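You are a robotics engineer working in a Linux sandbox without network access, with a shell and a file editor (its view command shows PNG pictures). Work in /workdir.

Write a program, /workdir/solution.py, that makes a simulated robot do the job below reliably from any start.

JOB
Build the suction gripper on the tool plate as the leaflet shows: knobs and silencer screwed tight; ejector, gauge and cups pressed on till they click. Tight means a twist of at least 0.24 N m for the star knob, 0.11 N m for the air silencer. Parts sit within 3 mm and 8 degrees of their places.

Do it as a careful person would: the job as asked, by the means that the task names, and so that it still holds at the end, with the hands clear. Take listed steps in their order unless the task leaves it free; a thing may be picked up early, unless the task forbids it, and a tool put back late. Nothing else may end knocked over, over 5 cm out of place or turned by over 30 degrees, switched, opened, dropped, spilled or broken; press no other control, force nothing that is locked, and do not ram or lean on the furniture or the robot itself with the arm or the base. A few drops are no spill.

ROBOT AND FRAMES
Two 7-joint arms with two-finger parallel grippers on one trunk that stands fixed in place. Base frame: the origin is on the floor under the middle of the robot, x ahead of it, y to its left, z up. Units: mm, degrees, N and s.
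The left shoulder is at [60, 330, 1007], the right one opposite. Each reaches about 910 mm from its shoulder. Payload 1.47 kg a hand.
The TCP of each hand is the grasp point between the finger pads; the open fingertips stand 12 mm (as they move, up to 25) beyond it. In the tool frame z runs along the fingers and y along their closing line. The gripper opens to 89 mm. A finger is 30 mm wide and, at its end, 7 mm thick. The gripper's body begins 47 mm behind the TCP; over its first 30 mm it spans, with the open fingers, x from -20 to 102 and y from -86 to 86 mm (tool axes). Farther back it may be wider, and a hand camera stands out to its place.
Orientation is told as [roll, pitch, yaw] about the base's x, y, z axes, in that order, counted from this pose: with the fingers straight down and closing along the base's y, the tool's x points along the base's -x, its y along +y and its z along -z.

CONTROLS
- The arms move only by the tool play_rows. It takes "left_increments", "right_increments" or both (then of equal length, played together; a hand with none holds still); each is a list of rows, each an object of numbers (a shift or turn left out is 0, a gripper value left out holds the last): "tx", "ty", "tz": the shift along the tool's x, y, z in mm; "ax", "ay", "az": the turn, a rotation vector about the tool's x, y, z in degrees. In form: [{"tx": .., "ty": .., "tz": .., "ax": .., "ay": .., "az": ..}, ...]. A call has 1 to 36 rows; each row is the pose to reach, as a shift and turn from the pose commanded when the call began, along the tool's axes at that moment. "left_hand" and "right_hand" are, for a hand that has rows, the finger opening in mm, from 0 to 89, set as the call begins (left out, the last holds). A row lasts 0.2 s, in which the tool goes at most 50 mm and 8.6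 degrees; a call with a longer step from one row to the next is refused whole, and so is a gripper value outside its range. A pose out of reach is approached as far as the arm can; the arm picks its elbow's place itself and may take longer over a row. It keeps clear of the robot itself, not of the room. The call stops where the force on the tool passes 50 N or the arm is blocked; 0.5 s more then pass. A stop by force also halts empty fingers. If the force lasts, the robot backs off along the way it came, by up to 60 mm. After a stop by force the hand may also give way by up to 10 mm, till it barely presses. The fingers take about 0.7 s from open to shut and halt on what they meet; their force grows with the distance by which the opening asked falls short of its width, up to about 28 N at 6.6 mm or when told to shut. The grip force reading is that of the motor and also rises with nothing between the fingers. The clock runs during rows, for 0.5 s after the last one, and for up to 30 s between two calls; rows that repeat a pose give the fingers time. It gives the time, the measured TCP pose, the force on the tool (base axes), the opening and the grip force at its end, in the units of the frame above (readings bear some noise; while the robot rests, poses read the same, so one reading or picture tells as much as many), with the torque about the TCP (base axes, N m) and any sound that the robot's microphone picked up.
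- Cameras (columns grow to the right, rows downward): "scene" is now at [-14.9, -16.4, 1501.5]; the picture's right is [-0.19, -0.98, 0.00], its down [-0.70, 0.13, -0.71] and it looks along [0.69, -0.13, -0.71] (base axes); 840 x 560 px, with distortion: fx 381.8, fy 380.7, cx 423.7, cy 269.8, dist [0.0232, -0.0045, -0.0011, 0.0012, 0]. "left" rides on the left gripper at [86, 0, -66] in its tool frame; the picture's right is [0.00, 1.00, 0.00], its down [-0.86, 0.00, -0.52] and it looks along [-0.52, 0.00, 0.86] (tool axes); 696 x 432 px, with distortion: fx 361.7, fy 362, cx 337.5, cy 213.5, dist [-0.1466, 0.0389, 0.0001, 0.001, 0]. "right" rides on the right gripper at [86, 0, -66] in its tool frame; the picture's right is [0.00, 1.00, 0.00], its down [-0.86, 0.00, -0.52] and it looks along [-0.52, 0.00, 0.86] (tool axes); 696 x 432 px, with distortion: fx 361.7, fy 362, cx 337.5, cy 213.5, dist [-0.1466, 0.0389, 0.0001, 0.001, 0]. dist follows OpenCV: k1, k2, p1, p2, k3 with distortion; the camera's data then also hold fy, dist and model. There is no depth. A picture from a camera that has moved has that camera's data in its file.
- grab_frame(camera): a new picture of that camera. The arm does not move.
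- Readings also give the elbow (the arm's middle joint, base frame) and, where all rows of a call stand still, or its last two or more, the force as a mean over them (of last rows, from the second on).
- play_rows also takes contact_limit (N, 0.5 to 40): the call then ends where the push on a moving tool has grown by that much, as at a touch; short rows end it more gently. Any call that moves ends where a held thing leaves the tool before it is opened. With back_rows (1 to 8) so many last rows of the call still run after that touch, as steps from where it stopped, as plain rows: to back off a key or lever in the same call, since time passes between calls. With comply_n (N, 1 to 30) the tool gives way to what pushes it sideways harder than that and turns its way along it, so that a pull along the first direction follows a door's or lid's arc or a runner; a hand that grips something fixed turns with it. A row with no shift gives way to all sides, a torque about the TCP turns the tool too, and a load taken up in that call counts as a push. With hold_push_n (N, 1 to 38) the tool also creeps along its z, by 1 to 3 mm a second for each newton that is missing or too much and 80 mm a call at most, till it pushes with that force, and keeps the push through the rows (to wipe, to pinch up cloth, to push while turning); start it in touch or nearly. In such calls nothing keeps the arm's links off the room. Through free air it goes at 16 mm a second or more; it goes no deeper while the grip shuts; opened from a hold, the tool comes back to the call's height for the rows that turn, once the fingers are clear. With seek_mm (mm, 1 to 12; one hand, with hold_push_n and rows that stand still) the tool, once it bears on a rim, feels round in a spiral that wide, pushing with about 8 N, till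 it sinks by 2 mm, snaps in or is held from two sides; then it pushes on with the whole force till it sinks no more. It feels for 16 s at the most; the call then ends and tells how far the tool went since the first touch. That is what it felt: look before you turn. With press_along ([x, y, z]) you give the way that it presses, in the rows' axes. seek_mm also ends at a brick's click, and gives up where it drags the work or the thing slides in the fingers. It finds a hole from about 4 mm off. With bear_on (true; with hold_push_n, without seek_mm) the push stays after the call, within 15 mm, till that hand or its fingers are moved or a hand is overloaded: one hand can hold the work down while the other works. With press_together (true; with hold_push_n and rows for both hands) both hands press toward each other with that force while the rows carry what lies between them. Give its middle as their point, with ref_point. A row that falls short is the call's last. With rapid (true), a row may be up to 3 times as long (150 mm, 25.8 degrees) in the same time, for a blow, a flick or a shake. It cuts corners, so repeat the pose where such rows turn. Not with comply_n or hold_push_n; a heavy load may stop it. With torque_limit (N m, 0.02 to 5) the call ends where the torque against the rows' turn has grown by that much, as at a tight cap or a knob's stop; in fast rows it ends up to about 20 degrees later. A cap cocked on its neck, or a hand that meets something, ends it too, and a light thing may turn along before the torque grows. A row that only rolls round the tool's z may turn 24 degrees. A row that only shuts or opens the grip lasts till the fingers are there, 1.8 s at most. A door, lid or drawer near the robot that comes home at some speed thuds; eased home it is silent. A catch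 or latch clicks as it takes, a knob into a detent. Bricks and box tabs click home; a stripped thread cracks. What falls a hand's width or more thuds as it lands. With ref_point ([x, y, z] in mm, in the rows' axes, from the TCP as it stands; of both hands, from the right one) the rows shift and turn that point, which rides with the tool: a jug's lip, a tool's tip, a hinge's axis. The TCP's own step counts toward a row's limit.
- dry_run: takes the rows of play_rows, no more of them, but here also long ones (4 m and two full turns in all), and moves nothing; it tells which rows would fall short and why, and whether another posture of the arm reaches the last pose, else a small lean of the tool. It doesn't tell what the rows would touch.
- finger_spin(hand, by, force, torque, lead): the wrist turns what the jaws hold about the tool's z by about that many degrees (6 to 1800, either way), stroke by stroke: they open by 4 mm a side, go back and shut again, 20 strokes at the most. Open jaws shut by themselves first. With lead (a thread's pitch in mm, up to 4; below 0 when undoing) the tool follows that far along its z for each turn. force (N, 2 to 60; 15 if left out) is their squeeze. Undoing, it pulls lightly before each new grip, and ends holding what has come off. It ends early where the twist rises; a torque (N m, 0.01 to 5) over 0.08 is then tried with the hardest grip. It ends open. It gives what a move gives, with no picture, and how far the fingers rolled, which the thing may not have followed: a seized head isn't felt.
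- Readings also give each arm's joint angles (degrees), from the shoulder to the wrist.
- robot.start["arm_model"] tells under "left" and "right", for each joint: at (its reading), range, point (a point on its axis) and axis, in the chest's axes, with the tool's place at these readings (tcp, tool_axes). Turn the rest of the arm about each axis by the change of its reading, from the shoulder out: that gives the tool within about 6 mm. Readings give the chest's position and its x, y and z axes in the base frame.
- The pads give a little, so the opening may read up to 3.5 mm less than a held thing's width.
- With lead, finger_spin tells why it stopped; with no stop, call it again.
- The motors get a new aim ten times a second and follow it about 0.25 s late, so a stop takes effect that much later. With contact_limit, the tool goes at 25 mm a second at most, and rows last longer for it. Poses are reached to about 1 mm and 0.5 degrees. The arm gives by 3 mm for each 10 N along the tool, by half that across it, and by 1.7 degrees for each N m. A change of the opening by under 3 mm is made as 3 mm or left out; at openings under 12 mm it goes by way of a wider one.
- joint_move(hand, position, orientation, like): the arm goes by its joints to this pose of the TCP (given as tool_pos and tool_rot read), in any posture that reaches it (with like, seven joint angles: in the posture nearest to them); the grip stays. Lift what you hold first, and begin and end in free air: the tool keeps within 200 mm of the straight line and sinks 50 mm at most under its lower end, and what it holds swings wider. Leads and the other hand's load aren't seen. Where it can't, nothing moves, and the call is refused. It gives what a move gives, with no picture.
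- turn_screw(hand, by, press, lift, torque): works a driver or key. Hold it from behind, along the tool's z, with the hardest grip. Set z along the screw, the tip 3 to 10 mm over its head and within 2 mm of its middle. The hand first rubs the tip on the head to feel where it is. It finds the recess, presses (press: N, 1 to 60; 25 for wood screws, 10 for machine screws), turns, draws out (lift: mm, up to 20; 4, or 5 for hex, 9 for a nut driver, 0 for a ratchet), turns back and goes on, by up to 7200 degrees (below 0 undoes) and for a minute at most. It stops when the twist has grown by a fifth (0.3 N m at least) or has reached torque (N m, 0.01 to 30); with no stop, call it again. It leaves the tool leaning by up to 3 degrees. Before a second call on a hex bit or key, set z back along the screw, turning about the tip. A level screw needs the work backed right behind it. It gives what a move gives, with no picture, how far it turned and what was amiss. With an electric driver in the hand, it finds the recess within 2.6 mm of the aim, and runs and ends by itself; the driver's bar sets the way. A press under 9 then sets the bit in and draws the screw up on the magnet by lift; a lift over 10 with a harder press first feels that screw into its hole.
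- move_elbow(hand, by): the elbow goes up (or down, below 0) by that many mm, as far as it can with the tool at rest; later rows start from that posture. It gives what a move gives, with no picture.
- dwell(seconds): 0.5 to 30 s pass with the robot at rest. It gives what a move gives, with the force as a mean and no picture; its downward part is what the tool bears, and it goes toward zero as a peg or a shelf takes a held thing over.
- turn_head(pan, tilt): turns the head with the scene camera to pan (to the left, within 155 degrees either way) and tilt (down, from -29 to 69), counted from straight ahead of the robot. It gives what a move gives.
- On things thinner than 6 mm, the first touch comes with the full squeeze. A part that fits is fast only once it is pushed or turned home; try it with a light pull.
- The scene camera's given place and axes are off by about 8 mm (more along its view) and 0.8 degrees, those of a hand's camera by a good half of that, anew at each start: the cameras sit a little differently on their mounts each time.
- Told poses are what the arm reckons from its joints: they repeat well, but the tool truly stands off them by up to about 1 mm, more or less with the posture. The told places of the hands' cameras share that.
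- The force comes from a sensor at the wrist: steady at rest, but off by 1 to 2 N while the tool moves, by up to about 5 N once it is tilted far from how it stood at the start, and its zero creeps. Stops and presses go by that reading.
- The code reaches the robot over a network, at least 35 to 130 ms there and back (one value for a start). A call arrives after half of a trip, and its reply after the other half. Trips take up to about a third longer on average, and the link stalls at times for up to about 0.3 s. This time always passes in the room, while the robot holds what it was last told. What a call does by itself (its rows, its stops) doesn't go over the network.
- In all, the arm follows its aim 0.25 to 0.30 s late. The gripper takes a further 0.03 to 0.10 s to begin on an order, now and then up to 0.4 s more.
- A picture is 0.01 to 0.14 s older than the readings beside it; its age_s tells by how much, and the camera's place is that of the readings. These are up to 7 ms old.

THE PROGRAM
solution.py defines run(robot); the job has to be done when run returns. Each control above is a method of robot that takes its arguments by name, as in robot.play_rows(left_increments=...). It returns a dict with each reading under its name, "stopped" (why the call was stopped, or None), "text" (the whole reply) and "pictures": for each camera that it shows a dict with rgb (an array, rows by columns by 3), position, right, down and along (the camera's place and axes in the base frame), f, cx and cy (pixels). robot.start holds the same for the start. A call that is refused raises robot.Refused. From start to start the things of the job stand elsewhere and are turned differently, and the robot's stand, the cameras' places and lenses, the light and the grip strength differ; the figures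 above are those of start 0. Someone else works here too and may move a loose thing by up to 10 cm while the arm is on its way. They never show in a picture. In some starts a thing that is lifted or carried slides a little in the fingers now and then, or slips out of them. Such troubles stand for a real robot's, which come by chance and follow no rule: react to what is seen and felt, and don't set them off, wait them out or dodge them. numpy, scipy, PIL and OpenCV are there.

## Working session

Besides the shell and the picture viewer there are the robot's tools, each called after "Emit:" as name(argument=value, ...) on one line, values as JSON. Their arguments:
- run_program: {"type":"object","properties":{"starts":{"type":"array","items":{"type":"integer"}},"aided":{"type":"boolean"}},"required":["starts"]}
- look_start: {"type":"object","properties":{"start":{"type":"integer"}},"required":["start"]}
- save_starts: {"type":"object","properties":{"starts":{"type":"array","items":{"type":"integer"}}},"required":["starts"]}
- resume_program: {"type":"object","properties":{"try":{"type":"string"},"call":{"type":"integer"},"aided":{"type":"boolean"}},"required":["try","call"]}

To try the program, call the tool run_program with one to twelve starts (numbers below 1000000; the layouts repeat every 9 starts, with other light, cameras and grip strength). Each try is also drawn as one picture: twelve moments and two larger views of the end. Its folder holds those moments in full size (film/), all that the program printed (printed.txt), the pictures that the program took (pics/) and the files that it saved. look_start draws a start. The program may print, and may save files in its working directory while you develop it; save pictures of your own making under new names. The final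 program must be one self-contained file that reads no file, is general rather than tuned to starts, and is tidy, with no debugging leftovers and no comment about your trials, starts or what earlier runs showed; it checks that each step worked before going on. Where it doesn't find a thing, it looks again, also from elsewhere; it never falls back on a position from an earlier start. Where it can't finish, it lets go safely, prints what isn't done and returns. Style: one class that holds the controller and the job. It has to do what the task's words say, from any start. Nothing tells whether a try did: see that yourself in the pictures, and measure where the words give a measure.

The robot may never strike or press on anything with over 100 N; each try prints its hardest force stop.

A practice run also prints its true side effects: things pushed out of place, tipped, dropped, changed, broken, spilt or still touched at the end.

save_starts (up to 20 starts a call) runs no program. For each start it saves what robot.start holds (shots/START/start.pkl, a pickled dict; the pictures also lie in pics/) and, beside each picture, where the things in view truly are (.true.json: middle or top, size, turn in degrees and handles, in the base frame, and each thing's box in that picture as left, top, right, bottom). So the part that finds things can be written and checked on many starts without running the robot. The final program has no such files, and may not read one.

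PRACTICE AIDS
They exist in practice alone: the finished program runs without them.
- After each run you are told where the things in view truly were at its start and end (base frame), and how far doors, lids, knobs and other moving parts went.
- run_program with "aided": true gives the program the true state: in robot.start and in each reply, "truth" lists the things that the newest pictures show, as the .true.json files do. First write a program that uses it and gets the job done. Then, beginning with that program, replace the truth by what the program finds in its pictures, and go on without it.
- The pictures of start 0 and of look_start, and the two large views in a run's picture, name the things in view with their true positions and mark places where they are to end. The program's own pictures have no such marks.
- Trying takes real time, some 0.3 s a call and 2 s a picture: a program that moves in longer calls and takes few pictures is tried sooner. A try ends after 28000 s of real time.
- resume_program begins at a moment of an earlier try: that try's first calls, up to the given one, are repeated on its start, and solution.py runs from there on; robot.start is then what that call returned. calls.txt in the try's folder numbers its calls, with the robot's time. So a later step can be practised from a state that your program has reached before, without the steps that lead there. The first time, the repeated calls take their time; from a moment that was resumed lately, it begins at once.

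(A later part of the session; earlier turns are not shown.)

View /workdir/pics/m.png

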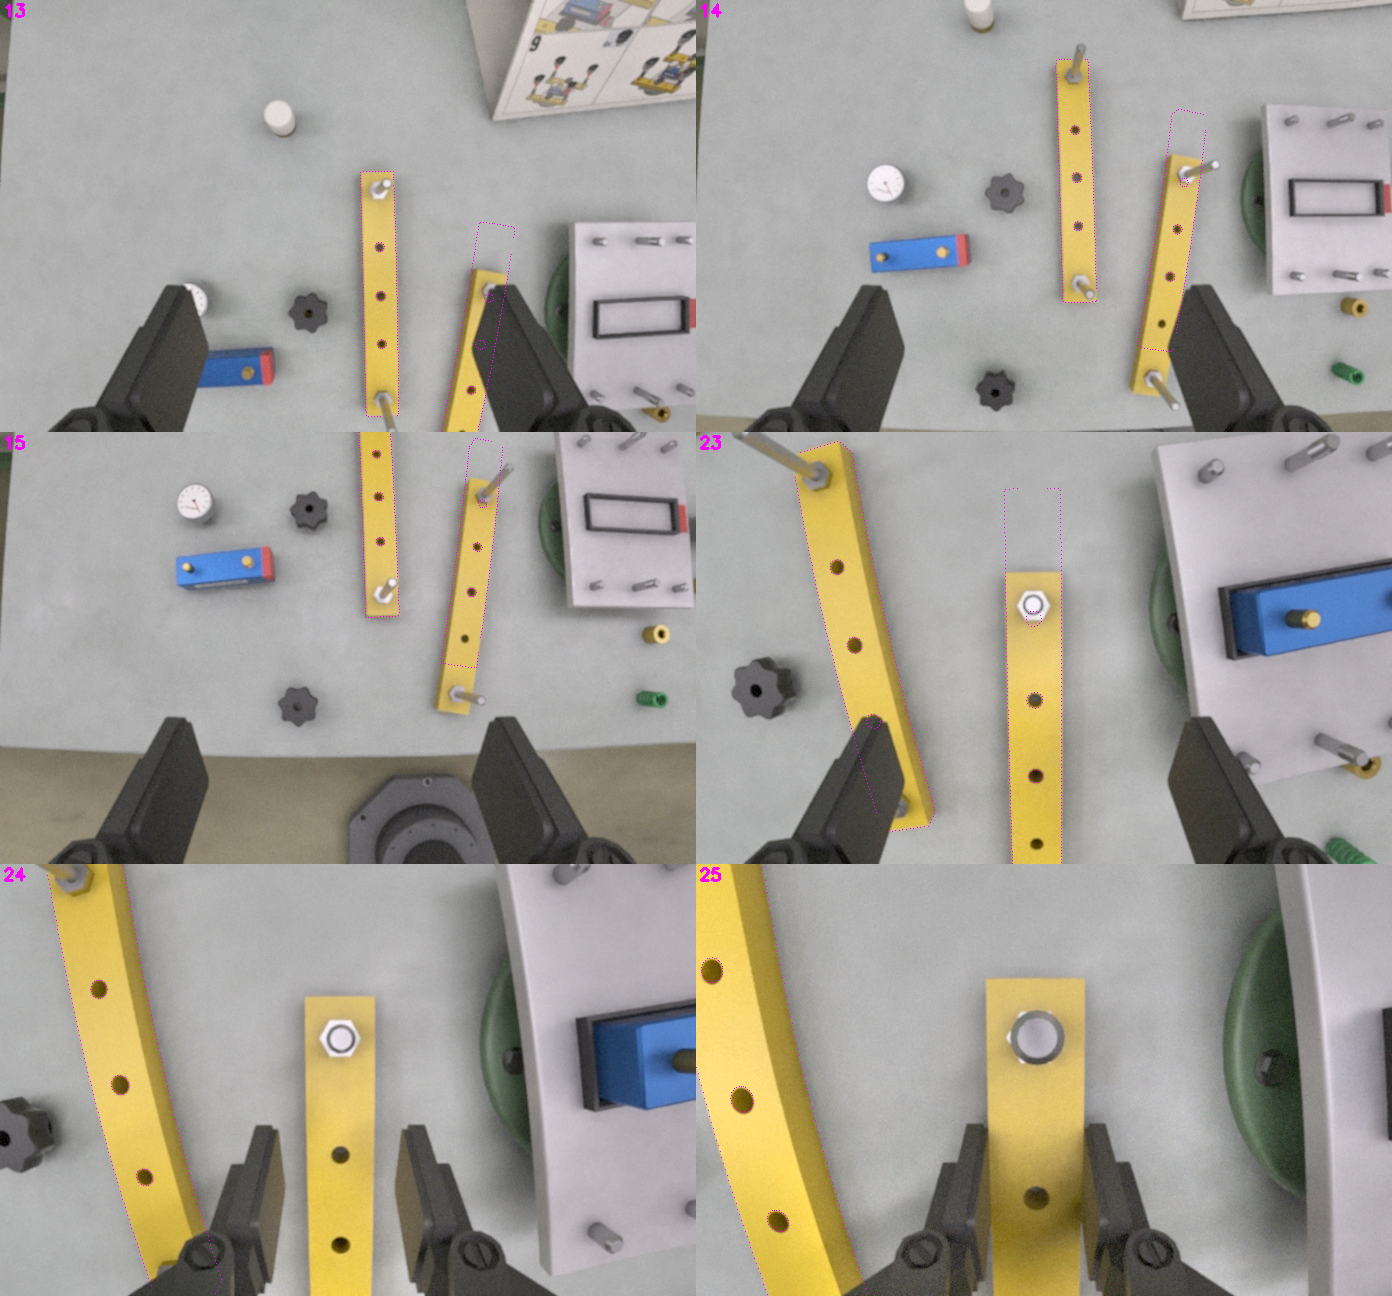

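```bash
cd /workdir; wc -l src/*; cat src/e_find.py
```

```text
  307 src/a_head.py
  297 src/b_motion.py
  360 src/c_vision.py
  263 src/d_plan.py
  125 src/e_find.py
  165 src/f_carry.py
  257 src/g_join.py
    4 src/z_run.py
 1778 total

    # ---------------------------------------------------------------- finding

    def find_plate(self):
        """Looks for the tool plate, then views it from several sides to measure it and the camera."""
        side = SIDE[self.hand]
        for x, y in ((650, 110), (650, -40), (520, 110), (650, 260), (760, 160), (520, -40)):
            self.go((np.array([x, y * side, 990.0]), lean(-20 * side, 31)), rest=2)
            view = self.look()
            first = self.spot_plate(view)
            if first is None:
                continue
            sightings = [(view, first)]
            for offset, heading, tilt in (((-70, 0, 95), 0, 35), ((-10, 20, 115), -80, 45), ((-90, 0, 115), -25, 15),
                                          ((-40, 0, 115), -25, 50), ((-40, 50, 140), -40, 35)):
                pose = first.pose[0] + np.multiply(offset, (1, side, 1)), lean(heading * side, tilt)
                if len(sightings) < 5 and self.reaches(self.hand, pose):
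                    self.go(pose, rest=2)
                    view = self.look()
                    fit = self.spot_plate(view)
                    sightings += [(view, fit)] * bool(fit)
            if len(sightings) >= 3 and self.calibrate(sightings) < 1:
                return
        raise Impasse("the tool plate was not found")

    def notice(self, view):
        """Brings the list of loose parts, and the map of the bare bench, up to date with a picture."""
        unclear = []
        for thing in list(self.loose):
            middle = middle_of(thing.name, thing.pose)
            if self.in_frame(view, middle):
                blind = self.blind(view, self.assembly() + self.stock(but=thing), bottom_of(thing.name, thing.pose))
                fit, sight = self.fit_loose(view, thing.name, thing.pose, blind), self.camera(view)[0] - middle
                if self.convincing(thing.name, fit):
                    thing.pose = fit.pose
                elif fit.seen >= 15 and np.linalg.norm(sight[:2]) < 0.85 * sight[2]:
                    self.forget(thing)
                    unclear += [thing] * int(fit.support > 0.45)
        for level, names in ((self.bench, set(PARTS)), (self.plate[0][2], self.tumbled)):
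            found = self.spot(view, sorted(names & set(self.missing())), level, self.assembly() + self.stock())
            self.loose += [Thing(name, pose) for name, pose in found]
        self.loose += [thing for thing in unclear if self.missing()[thing.name]
                       and all(apart(thing.pose, pose) > 30 for name, pose in self.stock() if name == thing.name)]
        shades = [self.paint_at(view, "bright", placed(self.plate, SPOTS + aside)) for aside in rings((25, 0))[::6]]
        self.bare |= np.abs(np.array(shades) - 1).max(axis=0) < 0.12

    def forget(self, thing):
        self.loose.remove(thing)
        self.clue = middle_of(thing.name, thing.pose)

    def doubted(self, thing):
        """Whether a part is seen just where one like it has been tried for in vain."""
        return any(name == thing.name and apart(pose, thing.pose) < 20 and standing(pose) == standing(thing.pose)
                   for name, pose in self.misses)

    def missing(self):
        """How many parts of each kind are neither put on, nor held, nor seen lying about beyond doubt."""
        known = [thing.name for thing in self.loose if not self.doubted(thing)] + [name for name, _ in self.fitted]
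        return Counter(name for name, _ in STEPS) - Counter(known + ([self.load.name] if self.load else []))

    def view_of(self, point, distance):
        """A picture of a point from as straight above as the hand can reach."""
        position, axes = self.mount[self.hand]
        for tilt in (33, 45, 57):
            rotation = lean(bearing(point - SHOULDER[self.hand]), tilt)
            tool = point - rotation @ (position + distance * axes[:, 2]), rotation
            if self.reaches(self.hand, tool):
                break
        self.travel(tool, gap=89, land=False)
        return self.look()

    def survey(self, lookout):
        ahead, outward, up, inward, tilt = lookout
        pose = self.plate[0] + (ahead, outward * SIDE[self.hand], up), lean(-inward * SIDE[self.hand], tilt)
        if self.reaches(self.hand, pose):
            with suppress(OutOfReach):
                self.travel(pose, gap=89, land=False)
                self.notice(self.look())

    def look_for_missing(self):
        """Looks where a part that is unaccounted for has last been."""
        if self.missing() - self.written_off and self.clue is not None:
            clue = np.r_[self.clue[:2], self.bench]
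            self.use(self.hand_for(clue))
            self.notice(self.view_of(clue, 290))

    def take_stock(self):
        """Searches the bench till all parts are accounted for, or there is nowhere left to look from."""
        self.look_for_missing()
        for lookouts in (NEAR_LOOKOUTS, FAR_LOOKOUTS):
            for hand in sorted(SIDE, key=self.hand.__ne__):
                for lookout in lookouts:
                    if not self.missing() - self.written_off:
                        return
                    self.tumbled |= set(self.missing())
                    self.use(hand)
                    self.survey(lookout)
        self.written_off = self.missing()

    def measure(self, view, place):
        """Where a place on the plate truly is, as a picture shows the plate, ejector and arms round it."""
        model = [(placed(chain(inverse(place), pose), points), paint, role) for name, pose in self.assembly()
                 if name == "plate" or not PARTS[name].round for points, paint, role in MODELS[name]]
        others = [(name, pose) for name, pose in self.assembly()[1:] if PARTS[name].round] + self.stock()
        if self.load:
            others.append((self.load.name, chain(view.tool, self.load.grip)))
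        fit = self.fit(view, model, place, (1.5, 1.5, 1, 0, 0, 0.5), self.blind(view, others, self.plate[0][2]), 3)
        trusted = fit.seen >= 40 and fit.support > 0.6 and apart(fit.pose, place) < 1.5
        return at_height(fit.pose, place[0][2]) if trusted else place

    def locate_arm(self):
        """The pose on the plate of the arm put on last: exactly that of a set of pins if it is seated there."""
        view = self.view_of(placed(self.plate, self.fitted[-1][1][0] * (1, 1, 0) - (60, 0, 0)), 270)
        blind = self.blind(view, self.assembly()[1:-1], self.plate[0][2] + EJECTOR_TOP)
        seats = [spot for name, spot in STEPS[len(self.fitted) - 1:] if name == "arm"]
        model = MODELS["arm"] + [(box((-115, 115), (-15,), (0, ARM_TOP)), None, "screen")]    # hides the shaded side
        fit = max((self.fit(view, model, chain(self.plate, shifted(seat, rise * UP)), (3, 3, 6, 0, 3, 3), blind)
                   for seat in seats for rise in (0, 12, 24)), key=lambda fit: fit.closeness)
        if fit.support < 0.6:
            self.fitted.pop()
            raise Trouble("the arm is not on its pins")
        pose = chain(inverse(self.plate), fit.pose)
        pose = next((seat for seat in seats if apart(seat, pose) < 3 and pose[0][2] < 4 and tilt_of(pose) < 3), pose)
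        self.fitted[-1] = ("arm", pose)
        return pose
```

```bash
cd /workdir; cat src/a_head.py; cat dev/t51.py; cat dev/t48.py
```

```text
"""Builds the suction gripper on the tool plate, step by step as its leaflet shows.

Both hands work leaning outward with their cameras on top: that gives the reach for the far
side of the plate, and the cameras then look almost straight down.  Things are found by colour
and measured by fitting the edges of a small solid model to the picture.
Units are mm, degrees, N and N m.  A pose is a pair (position, rotation matrix).
"""
import re
from collections import Counter
from contextlib import suppress
from itertools import product
from types import SimpleNamespace

import cv2
import numpy as np
from scipy.ndimage import gaussian_filter, gaussian_filter1d, map_coordinates
from scipy.spatial import ConvexHull
from scipy.spatial.transform import Rotation

UP = np.array([0.0, 0.0, 1.0])


def turn(vector):
    return Rotation.from_rotvec(vector, degrees=True).as_matrix()


def turn_between(first, second):
    """Rotation vector that takes one orientation to another, in base axes."""
    return Rotation.from_matrix(second @ first.T).as_rotvec(degrees=True)


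def lean(heading, tilt):
    """Tool orientation with the fingers tilted from straight down toward a heading."""
    return turn(heading * UP) @ turn([0, -tilt, 0]) @ np.diag([1.0, -1.0, -1.0])


def upright(position, yaw=0.0):
    return np.array(position, float), turn(yaw * UP)


def chain(first, second):
    return first[0] + first[1] @ second[0], first[1] @ second[1]


def inverse(pose):
    return -pose[1].T @ pose[0], pose[1].T


def shifted(pose, shift):
    return pose[0] + shift, pose[1]


def placed(pose, points):
    return np.asarray(points, float) @ pose[1].T + pose[0]


def about(pose, point, angle):
    """A pose turned about the vertical through a point."""
    rotation = turn(angle * UP)
    return point + rotation @ (pose[0] - point), rotation @ pose[1]


def at_height(pose, height):
    return np.r_[pose[0][:2], height], pose[1]


def apart(first, second):
    """The level distance between two poses."""
    return float(np.linalg.norm(first[0][:2] - second[0][:2]))


def bearing(vector):
    return float(np.degrees(np.arctan2(vector[1], vector[0])))


def yaw_of(pose):
    return bearing(pose[1][:, 0])


def heading_of(tool):
    return bearing(tool[1][:, 1]) + 90


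def tilt_of(pose):
    return float(np.degrees(np.arccos(np.clip(pose[1][2, 2], -1, 1))))


def standing(pose):
    return tilt_of(pose) < 15


def plumb(pose):
    return abs(pose[1][2, 2]) > 0.95


def wrap(angle, period=360.0):
    return (angle + period / 2) % period - period / 2


def box(xs, ys, zs):
    return np.array([(x, y, z) for x in xs for y in ys for z in zs], float)


def rings(*profile, x=0.0, y=0.0):
    """Points on level circles, each given as (radius, height)."""
    angle = np.radians(np.arange(0, 360, 7.5))
    return np.vstack([np.c_[x + r * np.cos(angle), y + r * np.sin(angle), np.full(48, float(z))]
                      for r, z in profile])


def lobe(index):
    """One of the seven lobes of the star knob."""
    angle = np.linspace(-1, 1, 9) * np.pi / 7
    radius = 17 + 1.85 * np.cos(7 * angle) + 0.15 * np.cos(14 * angle)
    angle = angle + index * 2 * np.pi / 7
    rim = np.vstack([np.c_[radius * np.cos(angle), radius * np.sin(angle)], [[0, 0]]])
    return np.vstack([np.c_[rim, np.full(10, z)] for z in (10, 19.5)])


def skeleton(pieces):
    """Points about 3 mm apart along all edges of some convex pieces."""
    points = []
    for piece in pieces:
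        corners = piece[ConvexHull(piece, qhull_options="QJ").simplices]
        for first, second in zip(corners.reshape(-1, 3), np.roll(corners, 1, axis=1).reshape(-1, 3)):
            points.append(np.linspace(first, second, 2 + int(np.linalg.norm(second - first) / 3)))
    points = np.vstack(points)
    return points[np.unique(np.floor(points / 4), axis=0, return_index=True)[1]]


def fingertip(gap):
    """How far the fingertips stand beyond the TCP; they swing on 55 mm links."""
    return 24.3 - 55 + np.sqrt(55 ** 2 - (gap / 2 - 9) ** 2)


# The parts' dimensions, from the middle of their undersides.
PLATE_HEIGHT, FRAME_HEIGHT = 45.0, 7.0
STUD_X, STUD_TOP, PIN_Y, PIN_TOP = 70.0, 26.0, 45.0, 12.0
ARM_TOP, ROD_X, NUT_TOP, ROD_TOP = 16.0, 97.0, 21.0, 75.0
EJECTOR_TOP, GAUGE_X, SILENCER_X = 26.0, -29.0, 25.0

# A model lists convex pieces: (points, paint, role).  The outline of a "body" or a "floor" shows
# where no other body covers it, a "mark" is a patch on a top face and a "sole" one on an underside,
# and a "screen" hides them all.
MODELS = {
    "plate": [(box((-86.8, 86.8), (-65, 65), (0,)), "light", "floor"),
              (box((-17.4, 17.4), (-48.3, 48.3), (0, FRAME_HEIGHT)), "dark", "body"),
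              (box((-14, 14), (-63.1, -51), (0,)), "red", "floor")]
    + [(rings((4, 0), (4, top), x=x, y=y), None, "screen") for x in (-STUD_X, STUD_X)
       for y, top in ((-PIN_Y, PIN_TOP), (0, STUD_TOP), (PIN_Y, PIN_TOP))],
    "ejector": [(box((-44, 44), (-13.5, 13.5), (0.5, EJECTOR_TOP - 0.3)), "vivid", "body"),
                (box((37, 45), (-14, 14), (8, EJECTOR_TOP)), "red", "body"),
                (box((37, 45), (-14, 14), (EJECTOR_TOP,)), "red", "mark")]
    + [(rings(*profile, x=x), "yellow", role) for x, r, top in ((GAUGE_X, 3.4, 38), (SILENCER_X, 4.5, 34))
       for profile, role in (([(r, EJECTOR_TOP), (r, top)], "body"), ([(r, top)], "mark"))],
    "arm": [(box((-115, 115), (-15, 15), (0, ARM_TOP)), "yellow", "body")]
    + [(rings((r, ARM_TOP), x=x), "dark", "mark") for x, r in ((-PIN_Y, 4.2), (0, 4.5), (PIN_Y, 4.2))]
    + [(rings(*profile, x=x), None, "screen") for x in (-ROD_X, ROD_X)
       for profile in (((9, ARM_TOP), (9, NUT_TOP)), ((4, NUT_TOP), (4, ROD_TOP)))],
    "knob": [(lobe(index), "black", "body") for index in range(7)]
    + [(rings((8.7, 0), (8.7, 8)), "black", "body"), (rings((13, 19.5), (13, 22)), None, "body"),
       (rings((4.2, 22)), "pit", "mark")],
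    "silencer": [(rings((11.8, 39)), "light", "mark"), (rings((12.3, 0), (12.3, 38.5)), None, "body")],
    "gauge": [(rings((16.8, 26)), "light", "mark"), (rings((17.7, 10), (17.7, 25.5)), None, "body"),
              (rings((9.5, 0), (9.5, 10)), None, "body")],
    "bush": [(rings((9.5, 0), (9.5, 16)), "yellow", "body"), (rings((5.1, 16)), "pit", "mark")],
    "spring": [(rings((8, 1.5), (8, 24.5)), "green", "body")],
    "cup": [(rings((23.85, 39.5), (22, 29), (21, 20)), "black", "body"),
            (rings((11, 0), (11, 15)), None, "body")],
}

# How the parts look when they have fallen over.
FALLEN_MODELS = {
    "ejector": MODELS["ejector"],
    "arm": MODELS["arm"][:1] + [(points, "odd", "body") for points, _, _ in MODELS["arm"][4:]],
    "knob": MODELS["knob"] + [(rings((5.2, 0)), "pit", "sole")],
    "silencer": [(rings((12.4, 0), (12.4, 10)), "yellow", "body"), (rings((12, 10), (12, 39)), "odd", "body"),
                 (rings((12.4, 0)), "yellow", "sole"), (rings((6, 0)), "pit", "sole")],
    "gauge": [(rings((9.9, 0), (9.9, 12)), "yellow", "body"), (rings((17.9, 12), (17.9, 25)), "odd", "body"),
              (rings((9.9, 0)), "yellow", "sole"), (rings((4.6, 0)), "pit", "sole"),
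              (rings((16.8, 26)), "light", "mark")],
    "bush": MODELS["bush"] + [(rings((5.1, 0)), "pit", "sole")],
    "spring": [(rings((7.3, 0.5), (7.3, 25.5)), "green", "body")],
    "cup": [(rings(*profile), "black", "body") for profile in (
        ((24, 39.5), (16, 33)), ((16, 33), (22, 28), (16, 23)), ((16, 23), (21, 19), (15, 14.5)))]
    + [(rings((11, 0), (11, 14.5)), None, "body"), (rings((11, 0)), "bright", "sole")],
}

SOLIDS = {name: [points for points, _, role in model if role in ("body", "screen")] for name, model in MODELS.items()}
SOLIDS["plate"] += [box((-87, 87), (-65, 65), (-12, 0)), rings((62, -PLATE_HEIGHT), (62, -12))]
SKELETONS = {name: skeleton(pieces) for name, pieces in SOLIDS.items()}

# For each kind of part: its colour seen from above; its width between
# the pads, its height, the height of the fingers' lowest corner on it and the hand's tilts to choose
# from; and the height of its underside over the plate where it lands on a rim,
# where it first stops when it has found its way, and where it is home.
PARTS = {row[0]: SimpleNamespace(**dict(zip(
    ("name", "paint", "width", "height", "low", "tilts", "rim", "entry", "seat"), row)),
    round=row[0] not in ("ejector", "arm")) for row in (
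    ("ejector", "blue", 28, 26, 9.5, (40,), FRAME_HEIGHT, 2.0, 0.0),
    ("arm", "yellow", 30, 16, 2.5, (25,), STUD_TOP, 0.0, 0.0),
    ("knob", "black", 35, 22, 4.0, (35, 40), STUD_TOP, 23.7, ARM_TOP),
    ("silencer", "light", 24.5, 40, 12.0, (35, 45, 55), 34.0, 31.0, EJECTOR_TOP),
    ("gauge", "light", 35, 26, 6.0, (35, 45, 55), 38.0, 35.4, EJECTOR_TOP),
    ("bush", "yellow", 19, 16, 2.0, (40, 35, 45, 25), ROD_TOP, NUT_TOP, NUT_TOP),
    ("spring", "green", 17, 26, 4.0, (40, 35, 45, 25), ROD_TOP, 37.0, 37.0),
    ("cup", "black", 45, 40, 14.0, (40, 35, 45, 25), ROD_TOP, 73.3, 63.0))}

# For each kind of part when it has fallen: the colour to look for, the rolls about its x at which
# it comes to rest, and the stems by which it is turned upright (their x, span in z and thickness).
FALLS = {row[0]: SimpleNamespace(**dict(zip(("paint", "rolls", "stems", "span", "width"), row[1:]))) for row in (
    ("ejector", "blue", (90, -90), (GAUGE_X,), (27, 38), 8),
    ("arm", "yellow", (90, -90), (-ROD_X, ROD_X), (28, 58), 8),
    ("knob", "black", (46, 90, 180), (0,), (9, 21), 35),
    ("silencer", "yellow", (90, 180), (0,), (5, 35), 24.5),
    ("gauge", "yellow", (50, 90, 180), (0,), (11, 25), 35),
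    ("bush", "yellow", (90,), (0,), (1, 15), 19),
    ("spring", "green", (90,), (0,), (2, 24), 17),
    ("cup", "black", (62, 87, 180), (0,), (18, 40), 45))}

# For each thread: the strokes that it takes, the twist that ends a quick stroke, and the step
# and the twist with which it is then made tight.
THREADS = {"knob": SimpleNamespace(strokes=27, snug=0.2, step=6.0, firm=0.34),
           "silencer": SimpleNamespace(strokes=13, snug=0.15, step=3.0, firm=0.2)}
STROKE = 3 * 180 / 7    # leaves the star knob's lobes square to the fingers for the next stroke

# The leaflet's steps: each part with its pose on the plate.
STEPS = [(name, upright([x, y, PARTS[name].seat], yaw)) for name, x, y, yaw in (
    [("ejector", 0, 0, -90)]
    + [(name, x, 0, -90) for name in ("arm", "knob") for x in (STUD_X, -STUD_X)]
    + [("silencer", 0, -SILENCER_X, 0), ("gauge", 0, -GAUGE_X, -135)]
    + [(name, x, y, 0) for name in ("bush", "spring", "cup") for x in (STUD_X, -STUD_X) for y in (ROD_X, -ROD_X)])]

# Offsets at which a part is tried when it lands on a rim.
SEARCH = [np.zeros(3)] + [turn(360 * k / count * UP) @ [radius, 0, 0]
                          for radius, count in ((1.6, 5), (3.0, 9)) for k in range(count)]

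# Where the bench is looked over from: ahead, outward and up from the plate, inward heading and tilt.
NEAR_LOOKOUTS = [(ahead, 280, 200, 0, 33) for ahead in (50, -60, -170)]
FAR_LOOKOUTS = ([(ahead, outward, 200, 0, 33) for ahead, outward in ((-40, 60), (80, 180), (-170, 90), (-170, 450),
                                                                     (20, 450))]
                + [(-20, 200, 90, 70, 55), (-200, 40, 90, 0, 55), (60, 190, 110, 45, 55)])

# The spots on the bench, in the plate's frame, to which a part may be moved to make room round it.
SPOTS = box(range(-170, 31, 20), np.r_[-470:-129:20, 130:471:20], (-PLATE_HEIGHT,))
BENCH_ASIDE = 635.0       # what lies farther aside from the plate is not on this bench
LEAFLET_AHEAD = 125.0     # nothing is carried past the plate farther ahead than this, where the leaflet stands
SQUASH = {"cup": 10.0}    # how far a soft part gives in the grip

# How well a pixel matches a paint, from a picture in which the bench is (1, 1, 1),
# and the score above which it belongs to a patch of that paint.
PAINTS = {
    "light": (lambda r, g, b, grey: grey - 1 + (r + b) / 2 - g, 0.16),
    "dark": (lambda r, g, b, grey: 1 - grey, 0.42),
    "black": (lambda r, g, b, grey: 1 - grey - 3 * np.maximum(np.maximum(g, b) - r - 0.06, 0), 0.42),
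    "pit": (lambda r, g, b, grey: -0.6 * np.log(grey + 0.05), None),
    "bright": (lambda r, g, b, grey: grey, None),
    "odd": (lambda r, g, b, grey: np.abs(grey - 1) + np.abs(r - g) + np.abs(b - g), 0.42),
    "yellow": (lambda r, g, b, grey: (np.minimum(r, 1.25 * g) - b) / (grey + 0.3), 0.22),
    "green": (lambda r, g, b, grey: np.minimum(g - r, 2 * (g - b)) / (grey + 0.3), 0.17),
    "blue": (lambda r, g, b, grey: (b - r) / (grey + 0.3), 0.3),
    "red": (lambda r, g, b, grey: (r - g) / (grey + 0.3), 0.3),
    "vivid": (lambda r, g, b, grey: np.abs(b - r) / (grey + 0.3), None),
}

HIDDEN = 0.45    # what a pixel that can't be seen counts for in a mask of one paint

SHOULDER = {"left": np.array([60.0, 330.0, 1007.0]), "right": np.array([60.0, -330.0, 1007.0])}
WRIST_BACK, WRIST_OFFSET = 247.0, 76.0
EASY_REACH, FULL_REACH = 620.0, 640.0    # from the shoulder to the wrist
JOINT_EASE = np.array([120, np.inf, 120, np.inf, 110, 30, 150])    # the angle at which a joint adds 1 to the strain
EASY, STRAINED = 2.0, 5.0
PLAY, ROOM = 9.0, 10.0    # the fingers' extra opening round a part; the clearance worth having
MARGIN = 12.0             # how far the hand and its load keep from things on their way
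SAG = 10.0                # and how far the load may have slid down unnoticed
SIDE = {"left": 1, "right": -1}
NOMINAL_MOUNT = (np.array([86.0, 0.0, -66.0]), turn(90 * UP) @ turn([-31.12, 0, 0]))
ROW_KEYS = ("tx", "ty", "tz", "ax", "ay", "az")


def middle_of(name, pose):
    return placed(pose, [0, 0, PARTS[name].height / 2])


def bottom_of(name, pose):
    """The height of a part's lowest point."""
    return pose[0][2] if standing(pose) else min(placed(pose, points)[:, 2].min() for points in SOLIDS[name])


def resting(name, rotation, anchor, point, level):
    """The pose of a part that rests on a level with its own point anchor over a point."""
    pose = np.r_[point[:2] - (rotation @ anchor)[:2], 0], rotation
    return shifted(pose, (level - bottom_of(name, pose)) * UP)


def cloud(things):
    """Points on some things, given as (name, pose)."""
    return np.vstack([placed(pose, SKELETONS[name]) for name, pose in things])


def hand_boxes(gap):
    """One finger and the hand's body, as boxes (lowest corner, highest corner) in the tool frame."""
    tip, sections = fingertip(gap), ((15, 7, 0, 18), (15, 12, 18, 38), (17, 22, 38, 48), (18, 34, 48, 72))
    finger = [((-wide, gap / 2, tip - back), (wide, gap / 2 + thick, tip - front))
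              for wide, thick, front, back in sections]
    body = [((-20, -gap / 2 - 42, -77), (102, gap / 2 + 42, -47)), ((-45, -60, -260), (105, 60, -77))]
    return np.array(finger + body)
from off import *
S=shots('033_start51'); ims=[]
for i in (13,14,15,23,24,25):
    j,v=at(S[i]); nxt=S[i+1]['loose']
    im=draw(j,v,[(MODELS['arm'],p) for n,p in nxt if n=='arm'],1)
    cv2.putText(im,str(i),(3,16),0,0.55,(255,0,255),2); ims.append(im); print(i,[(p[0].round(),round(yaw_of(p))) for n,p in nxt if n=='arm'])
mont(ims,'/workdir/pics/m.png',2,1)
from off import *
A=pickle.load(open('/tmp/arms.pkl','rb'))
R=[]
for run,i,s in A:
    j,v=at(s)
    blind = j.blind(v, j.assembly()[1:-1], j.plate[0][2] + EJECTOR_TOP)
    seats = [spot for name, spot in STEPS[len(j.fitted) - 1:] if name == "arm"]
    model=MODELS['arm']+[(box((-115,115),(-15,),(0,ARM_TOP)),None,'screen')]
    fit = max((j.fit(v, model, chain(j.plate, shifted(seat, rise * UP)), (3, 3, 6, 0, 3, 3), blind)
                   for seat in seats for rise in (0, 12, 24)), key=lambda fit: fit.closeness)
    p=chain(inverse(j.plate),fit.pose); r=[abs(p[0][0])-70,p[0][1],p[0][2],tilt_of(p),fit.support,fit.seen]; R.append(r+[p[0][0]>0])
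    if np.abs(r[:4]).max()>1.6 or fit.support<0.8: print(run,i,p[0],'%.1f %.2f %d'%tuple(r[3:]), [ (t['centre'],t['tilt']) for t in s['truth'] if 'arm' in t['name'] and abs(t['centre'][1]+20)<30])
R=np.array(R)
for k in (0,1): print(k,np.percentile(R[R[:,6]==k],[0,5,50,95,100],axis=0))
```

```bash
cd /workdir; cat src/c_vision.py
```

```text
    # ---------------------------------------------------------------- seeing

    def look(self):
        """Takes a picture with the working hand's camera."""
        shot = self.robot.grab_frame(camera=self.hand)["pictures"][self.hand]
        return self.make_view(self.hand, shot, self.tool(), self.gap())

    @staticmethod
    def make_view(hand, shot, tool, gap):
        image = shot["rgb"].astype(np.float32)
        pixels = image[::4, ::4].reshape(-1, 3)
        grey = pixels.mean(axis=1)
        plain = (grey > 0.6 * np.percentile(grey, 70)) & (np.ptp(pixels, axis=1) < 0.35 * grey)
        image /= np.median(pixels[plain] if plain.sum() > 100 else pixels, axis=0) + 1e-3
        small = cv2.resize(image, None, fx=0.125, fy=0.125, interpolation=cv2.INTER_AREA)
        grey, level = small.mean(axis=2), 1.0
        for low, high in ((0.6, 1.35), (0.75, 1.12)):
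            plain = ((np.ptp(small, axis=2) < 0.08 * grey) & (grey > low * level) & (grey < high * level)) * 1.0
            level = (gaussian_filter(grey * plain, 6) + 0.01) / (gaussian_filter(plain, 6) + 0.01)
        image /= cv2.resize(level, image.shape[1::-1])[..., None]
        matrix = np.array([[shot["f"], 0, shot["cx"]], [0, shot.get("fy", shot["f"]), shot["cy"]], [0, 0, 1.0]])
        return SimpleNamespace(hand=hand, image=image, matrix=matrix, tool=tool, gap=gap, scores={},
                               lens=np.array(shot.get("dist", [0] * 5), float))

    @staticmethod
    def score(view, paint):
        if paint not in view.scores:
            view.scores[paint] = PAINTS[paint][0](*np.moveaxis(view.image, 2, 0), view.image.mean(axis=2))
        return view.scores[paint]

    def camera(self, view):
        return chain(view.tool, self.mount[view.hand])

    @staticmethod
    def flatten(camera, points):
        """Where points appear to an ideal pinhole camera."""
        local = (points - camera[0]) @ camera[1]
        return local[:, :2] / np.maximum(local[:, 2:], 5.0)

    @staticmethod
    def pixels(view, flat):
        k1, k2, p1, p2, k3 = view.lens
        x, y = flat.T
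        r2 = x * x + y * y
        gain = 1 + np.minimum(r2, 2.5) * (k1 + np.minimum(r2, 2.5) * (k2 + r2 * k3))
        bent = np.c_[x * gain + 2 * p1 * x * y + p2 * (r2 + 2 * x * x),
                     y * gain + p1 * (r2 + 2 * y * y) + 2 * p2 * x * y]
        return bent * np.diag(view.matrix)[:2] + view.matrix[:2, 2]

    def in_frame(self, view, point):
        flat = self.flatten(self.camera(view), point[None])
        share = self.pixels(view, flat) / view.image.shape[1::-1]
        return np.linalg.norm(flat) < 1.3 and np.all(np.abs(share - 0.5) < 0.47)

    def on_level(self, view, pixels, height):
        """Where the rays through some pixels meet a level plane."""
        flat = cv2.undistortPointsIter(np.array(pixels, float).reshape(-1, 1, 2), view.matrix, view.lens,
                                       None, None, (cv2.TERM_CRITERIA_COUNT, 20, 0)).reshape(-1, 2)
        origin, axes = self.camera(view)
        rays = np.c_[flat, np.ones(len(flat))] @ axes.T
        return origin + rays * ((height - origin[2]) / np.minimum(rays[:, 2], -0.05))[:, None]

    def cover(self, view, pieces, margin):
        """A mask of the pixels that convex pieces (in the base frame) cover."""
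        mask = np.zeros(view.image.shape[:2], np.uint8)
        for piece in pieces:
            hull = cv2.convexHull(self.flatten(self.camera(view), piece).astype(np.float32))[:, 0]
            steps = np.linspace(0, 1, 6, endpoint=False)[:, None]
            rim = (hull[:, None] + steps * (np.roll(hull, -1, axis=0) - hull)[:, None]).reshape(-1, 2)
            cv2.fillPoly(mask, [np.clip(self.pixels(view, rim), -5000, 5000).round().astype(np.int32)], 1)
        return cv2.dilate(mask, np.ones((2 * margin + 1,) * 2, np.uint8)) > 0

    def blind(self, view, others=(), level=0.0):
        """The pixels hidden by the fingers and by what stands over a level of other things, given as (name, pose)."""
        fingers = [placed(view.tool, box(*bounds.T) * (1, side, 1))
                   for bounds in hand_boxes(view.gap)[:4] for side in (1, -1)]
        pieces = [placed(pose, points) for name, pose in others for points in SOLIDS[name]]
        return self.cover(view, fingers + [piece for piece in pieces if piece[:, 2].max() > level + 3], 2)

    def outline(self, view, model, pose):
        """Samples on a model's edges: model points, their pixels, outward normals and paints."""
        camera = self.camera(view)
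        flats = [self.flatten(camera, placed(pose, points)) for points, _, _ in model]
        orders = [cv2.convexHull(flat.astype(np.float32), returnPoints=False)[:, 0] for flat in flats]
        hulls = [flat[order] for flat, order in zip(flats, orders)]
        sides = [np.roll(hull, -1, axis=0) - hull for hull in hulls]
        lengths = [np.linalg.norm(side, axis=1) + 1e-12 for side in sides]
        outward = [side[:, ::-1] * (1, -1) / length[:, None] for side, length in zip(sides, lengths)]
        focal = view.matrix[0, 0]
        samples = []
        for index, (points, paint, role) in enumerate(model):
            sight = camera[0] - placed(pose, points[0])
            facing = sight @ pose[1][:, 2] / np.linalg.norm(sight) * {"mark": 1, "sole": -1}.get(role, 0)
            if paint is None or role in ("mark", "sole") and facing < 0.3:
                continue
            ends = np.cumsum(lengths[index])
            count = int(np.clip(ends[-1] * focal / 3, 12, 240))
            along = (np.arange(count) + 0.5) / count * ends[-1]
            edge = np.searchsorted(ends, along)
            share = (1 - (ends[edge] - along) / lengths[index][edge])[:, None]
            first, second = points[orders[index]][edge], points[np.roll(orders[index], -1)][edge]
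            spots = first + share * (second - first)
            flat = self.flatten(camera, placed(pose, spots))
            shown = np.ones(count, bool)
            for other, (_, _, other_role) in enumerate(model):
                if other != index and (other_role == "screen" or other_role == "body" and not facing):
                    outside = ((flat[:, None] - hulls[other]) * outward[other]).sum(axis=2).max(axis=1)
                    shown &= outside * focal > (2.0 if other_role == "screen" else 0.3)
            at = self.pixels(view, flat)
            normal = outward[index][edge]
            tangent = self.pixels(view, flat + 1e-3 * normal[:, ::-1] * (-1, 1)) - at
            normal = tangent[:, ::-1] * (1, -1) / np.linalg.norm(tangent, axis=1)[:, None]
            samples.append((spots[shown], at[shown], normal[shown], paint))
        return samples

    def edges(self, view, model, pose, blind, reach):
        """Finds the picture's edge within reach pixels of each visible sample of a model."""
        height, width = blind.shape

        def visible(at):
            column, row = at.round().astype(int).T
            inside = (column > 3) & (column < width - 4) & (row > 3) & (row < height - 4)
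            return inside & ~blind[np.clip(row, 0, height - 1), np.clip(column, 0, width - 1)]

        steps = np.arange(-reach - 1, reach + 1.01, 0.5)
        found, total = [np.zeros((0, 7))], 0
        for spots, at, normal, paint in self.outline(view, model, pose):
            keep = visible(at) & (np.linalg.norm(spots[:, :2], axis=1) < 130)
            spots, at, normal = spots[keep], at[keep], normal[keep]
            total += len(at)
            if not len(at):
                continue
            line = at[:, None] + steps[:, None] * normal[:, None]
            across = (normal[:, ::-1] * (-1, 1))[:, None]
            profile = np.mean([map_coordinates(self.score(view, paint), np.moveaxis(line + k * across, 2, 0)[::-1],
                                               order=1, mode="nearest") for k in (-1, 0, 1)], axis=0)
            fall = gaussian_filter1d(profile[:, :-2] - profile[:, 2:], 1.0, axis=1)
            peak = 1 + np.argmax(fall[:, 1:-1] * (1 - 0.3 * (steps[2:-2] / reach) ** 2), axis=1)
            before, top, after = (fall[np.arange(len(at)), peak + k] for k in (-1, 0, 1))
            offset = steps[peak + 1] + np.clip(0.25 * (before - after) / np.minimum(before - 2 * top + after, -1e-9),
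                                               -0.5, 0.5)
            edge = at + offset[:, None] * normal
            good = (top > 0.03) & (np.abs(offset) < reach) & visible(edge)
            found.append(np.c_[spots, edge, normal][good])
        return np.vstack(found), total

    def misfit(self, view, camera, pose, found):
        at = self.pixels(view, self.flatten(camera, placed(pose, found[:, :3])))
        return ((at - found[:, 3:5]) * found[:, 5:]).sum(axis=1)

    @staticmethod
    def solve(residual, start, slack, scale):
        """Robust Gauss-Newton fit; slack holds the prior deviation of each unknown (0: fixed)."""
        free = np.flatnonzero(slack)
        values = np.array(start, float)
        for _ in range(4):
            errors = residual(values)
            slopes = np.array([(residual(values + 0.01 * np.eye(len(values))[k]) - errors) / 0.01 for k in free]).T
            weights = 1 / (1 + (errors / scale) ** 2) ** 2
            prior = np.asarray(slack, float)[free] ** -2
            normal = slopes.T @ (weights[:, None] * slopes) + np.diag(prior)
            values[free] -= np.linalg.solve(normal, slopes.T @ (weights * errors) + prior * values[free])
        return values

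    def fit(self, view, model, guess, slack, blind, reach=8):
        """Fits a model's pose to a picture; slack is (x, y, z, roll, pitch, yaw) in level axes along its x.

        The result holds the pose, the share of its visible outline that lies on an edge in the
        picture (support), a finer measure of the same (closeness) and the number of visible samples.
        """
        camera, axes = self.camera(view), turn(yaw_of(guess) * UP)

        def moved(values):
            return guess[0] + axes @ values[:3], turn(axes @ values[3:]) @ guess[1]

        values = np.zeros(6)
        for span in [span for span in (24, 16, 12, 8, 5, 3) if span <= reach] + [2.5]:
            found, total = self.edges(view, model, moved(values), blind, span)
            if len(found) < 8:
                return SimpleNamespace(pose=guess, support=0.0, seen=total, found=found, closeness=0.0)
            values = self.solve(lambda v: self.misfit(view, camera, moved(v), found), values, slack, span / 2)
        errors = np.abs(self.misfit(view, camera, moved(values), found))
        return SimpleNamespace(pose=moved(values), support=np.sum(errors < 1.2) / total, seen=total, found=found,
                               closeness=np.exp(-errors ** 2).sum() / total)

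    def painted(self, view, paint):
        return cv2.GaussianBlur(self.score(view, paint), (0, 0), 1.0) > PAINTS[paint][1]

    def patches(self, view, paint, blind):
        """Contours of the patches of one paint, each with a flag for being partly hidden."""
        blind = blind.copy()
        blind[:2], blind[-2:], blind[:, :2], blind[:, -2:] = True, True, True, True
        mask = (self.painted(view, paint) & ~blind).astype(np.uint8)
        near = cv2.dilate(blind.astype(np.uint8), np.ones((3, 3), np.uint8))
        contours = cv2.findContours(mask, cv2.RETR_LIST, cv2.CHAIN_APPROX_NONE)[0]
        return [(contour[:, 0], bool(near[contour[:, 0, 1], contour[:, 0, 0]].any()))
                for contour in contours if cv2.contourArea(contour, oriented=True) < -40]

    @staticmethod
    def rectangle(points):
        """Middle, length, width and bearing of the smallest rectangle round level points."""
        middle, (first, second), angle = cv2.minAreaRect(points[:, :2].astype(np.float32))
        return np.array(middle), max(first, second), min(first, second), angle + (90 if second > first else 0)

    def paint_at(self, view, paint, points):
        at = self.pixels(view, self.flatten(self.camera(view), np.atleast_2d(points)))
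        return map_coordinates(self.score(view, paint), at.T[::-1], order=1, mode="constant")

    def spot_plate(self, view):
        """The tool plate in a picture, by its black frame and red mark; None if it isn't there."""
        origin = self.camera(view)[0]
        blind, best = self.blind(view), None
        for contour, cut in self.patches(view, "dark", blind):
            middle, length, width, angle = self.rectangle(self.on_level(view, contour, origin[2] - 100))
            if cut or not 2.2 < length / max(width, 1e-3) < 3.2 or not 15 < length < 130:
                continue
            top = origin + (np.r_[middle, origin[2] - 100] - origin) * 97.5 / length
            for yaw in (angle - 90, angle + 90):
                guess = upright(top - UP * FRAME_HEIGHT / 2, yaw)
                if self.paint_at(view, "red", placed(guess, [0, -57, 0]))[0] > 0.2:
                    fit = self.fit(view, MODELS["plate"], guess, (10, 10, 10, 0.5, 0.5, 5), blind)
                    if fit.support > (best.support if best else 0.55):
                        best = fit
        return best

    def fit_loose(self, view, name, guess, blind):
        """Fits a part that rests somewhere."""
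        guesses = [guess]
        if name in self.tumbled and (180 in FALLS[name].rolls if plumb(guess) else round(tilt_of(guess)) == 90):
            guesses.append(chain(guess, (PARTS[name].height * UP, turn([180, 0, 0]))))
        if name == "knob" and plumb(guess):
            guesses = [chain(each, upright([0, 0, 0], yaw)) for each in guesses for yaw in (0, 13, 26, 39)]
        if name == "arm":
            guesses = [chain(guess, upright([along, 0, 0])) for along in (0, -4, 4, -8, 8, -13, 13)]
        slack = (8, 8, 0, 0, 0, 0 if plumb(guess) and PARTS[name].round and name != "knob" else 10)
        fits = [self.fit(view, (MODELS if standing(each) else FALLEN_MODELS)[name], each, slack, blind)
                for each in guesses]
        best = max(fits, key=self.evidence)
        if name == "gauge" and standing(best.pose):
            if self.paint_at(view, "yellow", placed(best.pose, rings((7.5, 26)))).mean() > 0.1:
                return fits[-1 if standing(guess) else 0]    # its brass stem points up
            best.pose = self.read_needle(view, best.pose)
        return best

    def match(self, view, model, paint, pose, mask, bounds):
        """Slides a model's silhouette over a box in a mask of its paint; returns the best score and pixel shift."""
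        camera = self.camera(view)
        pieces = sorted([(placed(pose, points), shade) for points, shade, _ in model],
                        key=lambda piece: -np.linalg.norm(piece[0].mean(axis=0) - camera[0]))
        shapes = [self.pixels(view, self.flatten(camera, points)).round().astype(np.int32) for points, _ in pieces]
        painted = np.vstack([shape for shape, (_, shade) in zip(shapes, pieces) if shade == paint])
        corner, size = painted.min(axis=0) - 4, np.ptp(painted, axis=0) + 9
        if size.max() > 900:
            return 0.0, np.zeros(2)
        labels = np.zeros(size[::-1], np.uint8)
        for shape, (_, shade) in zip(shapes, pieces):
            cv2.fillConvexPoly(labels, cv2.convexHull(shape - corner), {paint: 1, None: 2, "pit": 2}.get(shade, 0))
        inside = labels == 1
        ring = (cv2.dilate(inside.astype(np.uint8), np.ones((9, 9), np.uint8)) > 0) & (labels == 0)
        weights = inside / max(inside.sum(), 40) - 0.6 * ring / max(ring.sum(), 1)
        first, extent = np.array(bounds[:2]) - size // 2, np.array(bounds[2:]) + size
        window = cv2.warpAffine(mask, np.c_[np.eye(2), -first], extent.tolist(), borderValue=HIDDEN)
        _, score, _, best = cv2.minMaxLoc(cv2.matchTemplate(window, weights.astype(np.float32), cv2.TM_CCORR))
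        return score, first + best - corner

    def guesses(self, view, contour, mask, name, level, fallen):
        """The poses in which a standing, or a fallen, part might make some of a patch: (score, name, pose)."""
        part = PARTS[name]
        paint, model = (FALLS[name].paint, FALLEN_MODELS[name]) if fallen else (part.paint, MODELS[name])
        model = [(points, paint if shade == "vivid" else shade, role) for points, shade, role in model]
        painted = np.vstack([points for points, shade, _ in model if shade == paint])
        anchor = (painted.min(axis=0) + painted.max(axis=0)) / 2
        for roll in FALLS[name].rolls if fallen else (0,):
            lying = resting(name, turn([roll, 0, 0]), anchor, np.zeros(3), level)
            height = placed(lying, anchor)[2]
            middle, length, _, angle = self.rectangle(self.on_level(view, contour, height))
            if length < 0.3 * np.ptp(painted, axis=0).max() or not self.within_reach(np.r_[middle, level]):
                continue
            if level > self.bench and np.any(np.abs(placed(inverse(self.plate), np.r_[middle, 0])[:2]) > (100, 78)):
                continue
            at = self.pixels(view, self.flatten(self.camera(view), np.r_[middle, height][None]))
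            yaws = (angle, angle + 180) if not part.round else range(0, 360, 20) if roll % 180 else (0,)
            for yaw in yaws[:1] if name == "arm" else yaws:
                pose = chain(upright(np.r_[middle, 0], yaw), lying)
                score, shift = self.match(view, model, paint, pose, mask, cv2.boundingRect(contour))
                yield score, name, shifted(pose, self.on_level(view, at + shift, height)[0] - np.r_[middle, height])

    def identify(self, view, contour, paint, kinds, level, blind):
        """The part that best explains a patch of one paint, as (name, pose); None if none does."""
        mask = np.where(blind, HIDDEN, self.painted(view, paint)).astype(np.float32)
        guesses = sorted([guess for name, fallen in kinds
                          for guess in self.guesses(view, contour, mask, name, level, fallen)],
                         key=lambda guess: -guess[0])
        tried, fits = Counter(), []
        for score, name, guess in guesses:
            tried[name, round(tilt_of(guess))] += 1
            if score > max(0.5, guesses[0][0] - 0.25) and tried[name, round(tilt_of(guess))] <= 4:
                fits.append((name, self.fit_loose(view, name, guess, blind)))
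        fits = [(name, fit) for name, fit in fits
                if fit.seen >= 20 and self.convincing(name, fit) and self.stands_out(view, name, fit.pose, blind)]
        name, fit = max(fits, key=lambda pair: self.evidence(pair[1]), default=(None, None))
        return fit and (name, fit.pose)

    def spot(self, view, names, level, known):
        """The parts of some kinds that rest on a level and aren't known yet, as (name, pose)."""
        found, blind = [], self.blind(view, known, level) if names else None
        for paint in PAINTS:
            kinds = [(name, False) for name in names if PARTS[name].paint == paint]
            kinds += [(name, True) for name in names if FALLS[name].paint == paint and name in self.tumbled]
            for contour, _ in self.patches(view, paint, blind) if kinds else ():
                for _ in range(3):
                    hit = self.identify(view, contour, paint, kinds, level, blind)
                    if hit:
                        found.append(hit)
                        blind = blind | self.blind(view, [hit], level)
                    if not hit or blind[contour[:, 1], contour[:, 0]].mean() > 0.75:
                        break
        return found

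    @staticmethod
    def evidence(fit):
        return (fit.closeness - 0.4) * fit.seen

    @staticmethod
    def convincing(name, fit):
        return fit.seen >= 15 and fit.support > (0.65 if standing(fit.pose) and name != "spring" else 0.55)

    def stands_out(self, view, name, pose, blind):
        """Whether it is mostly plain ground that shows round a part, and not the leaflet's warmer paper."""
        pieces = [placed(pose, points) for points in SOLIDS[name]]
        ring = self.cover(view, pieces, 12) & ~self.cover(view, pieces, 3) & ~blind
        return (np.sum(self.painted(view, "odd") & ring) < 0.27 * ring.sum()
                and (bottom_of(name, pose) > self.bench + 10 or np.median(self.score(view, "red")[ring]) < 0.025))

    def read_needle(self, view, pose):
        """The gauge's pose, turned so that its x runs along the red needle."""
        def redness(yaw):
            return self.paint_at(view, "red", placed(upright(pose[0], yaw), box(range(5, 14), (0,), (26,)))).sum()

        return upright(pose[0], max(range(-180, 180, 2), key=redness))

    def calibrate(self, sightings):
        """Finds the camera's true mount and the plate's pose from several views of the plate."""
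        start = upright(np.mean([fit.pose[0] for _, fit in sightings], axis=0), yaw_of(sightings[0][1].pose))

        def unpack(values):
            return (chain(start, upright(values[:3], values[3])),
                    chain(NOMINAL_MOUNT, (values[4:7], turn(values[7:]))))

        def residual(values):
            plate, mount = unpack(values)
            return np.concatenate([self.misfit(view, chain(view.tool, mount), plate, fit.found)
                                   for view, fit in sightings])

        values = np.zeros(10)
        for scale in (30, 5, 1):
            values = self.solve(residual, values, (30, 30, 30, 5, 3, 3, 4, 0.2, 0.2, 0.2), scale)
        self.plates[self.hand], self.mount[self.hand] = unpack(values)
        return float(np.median(np.abs(residual(values))))
```

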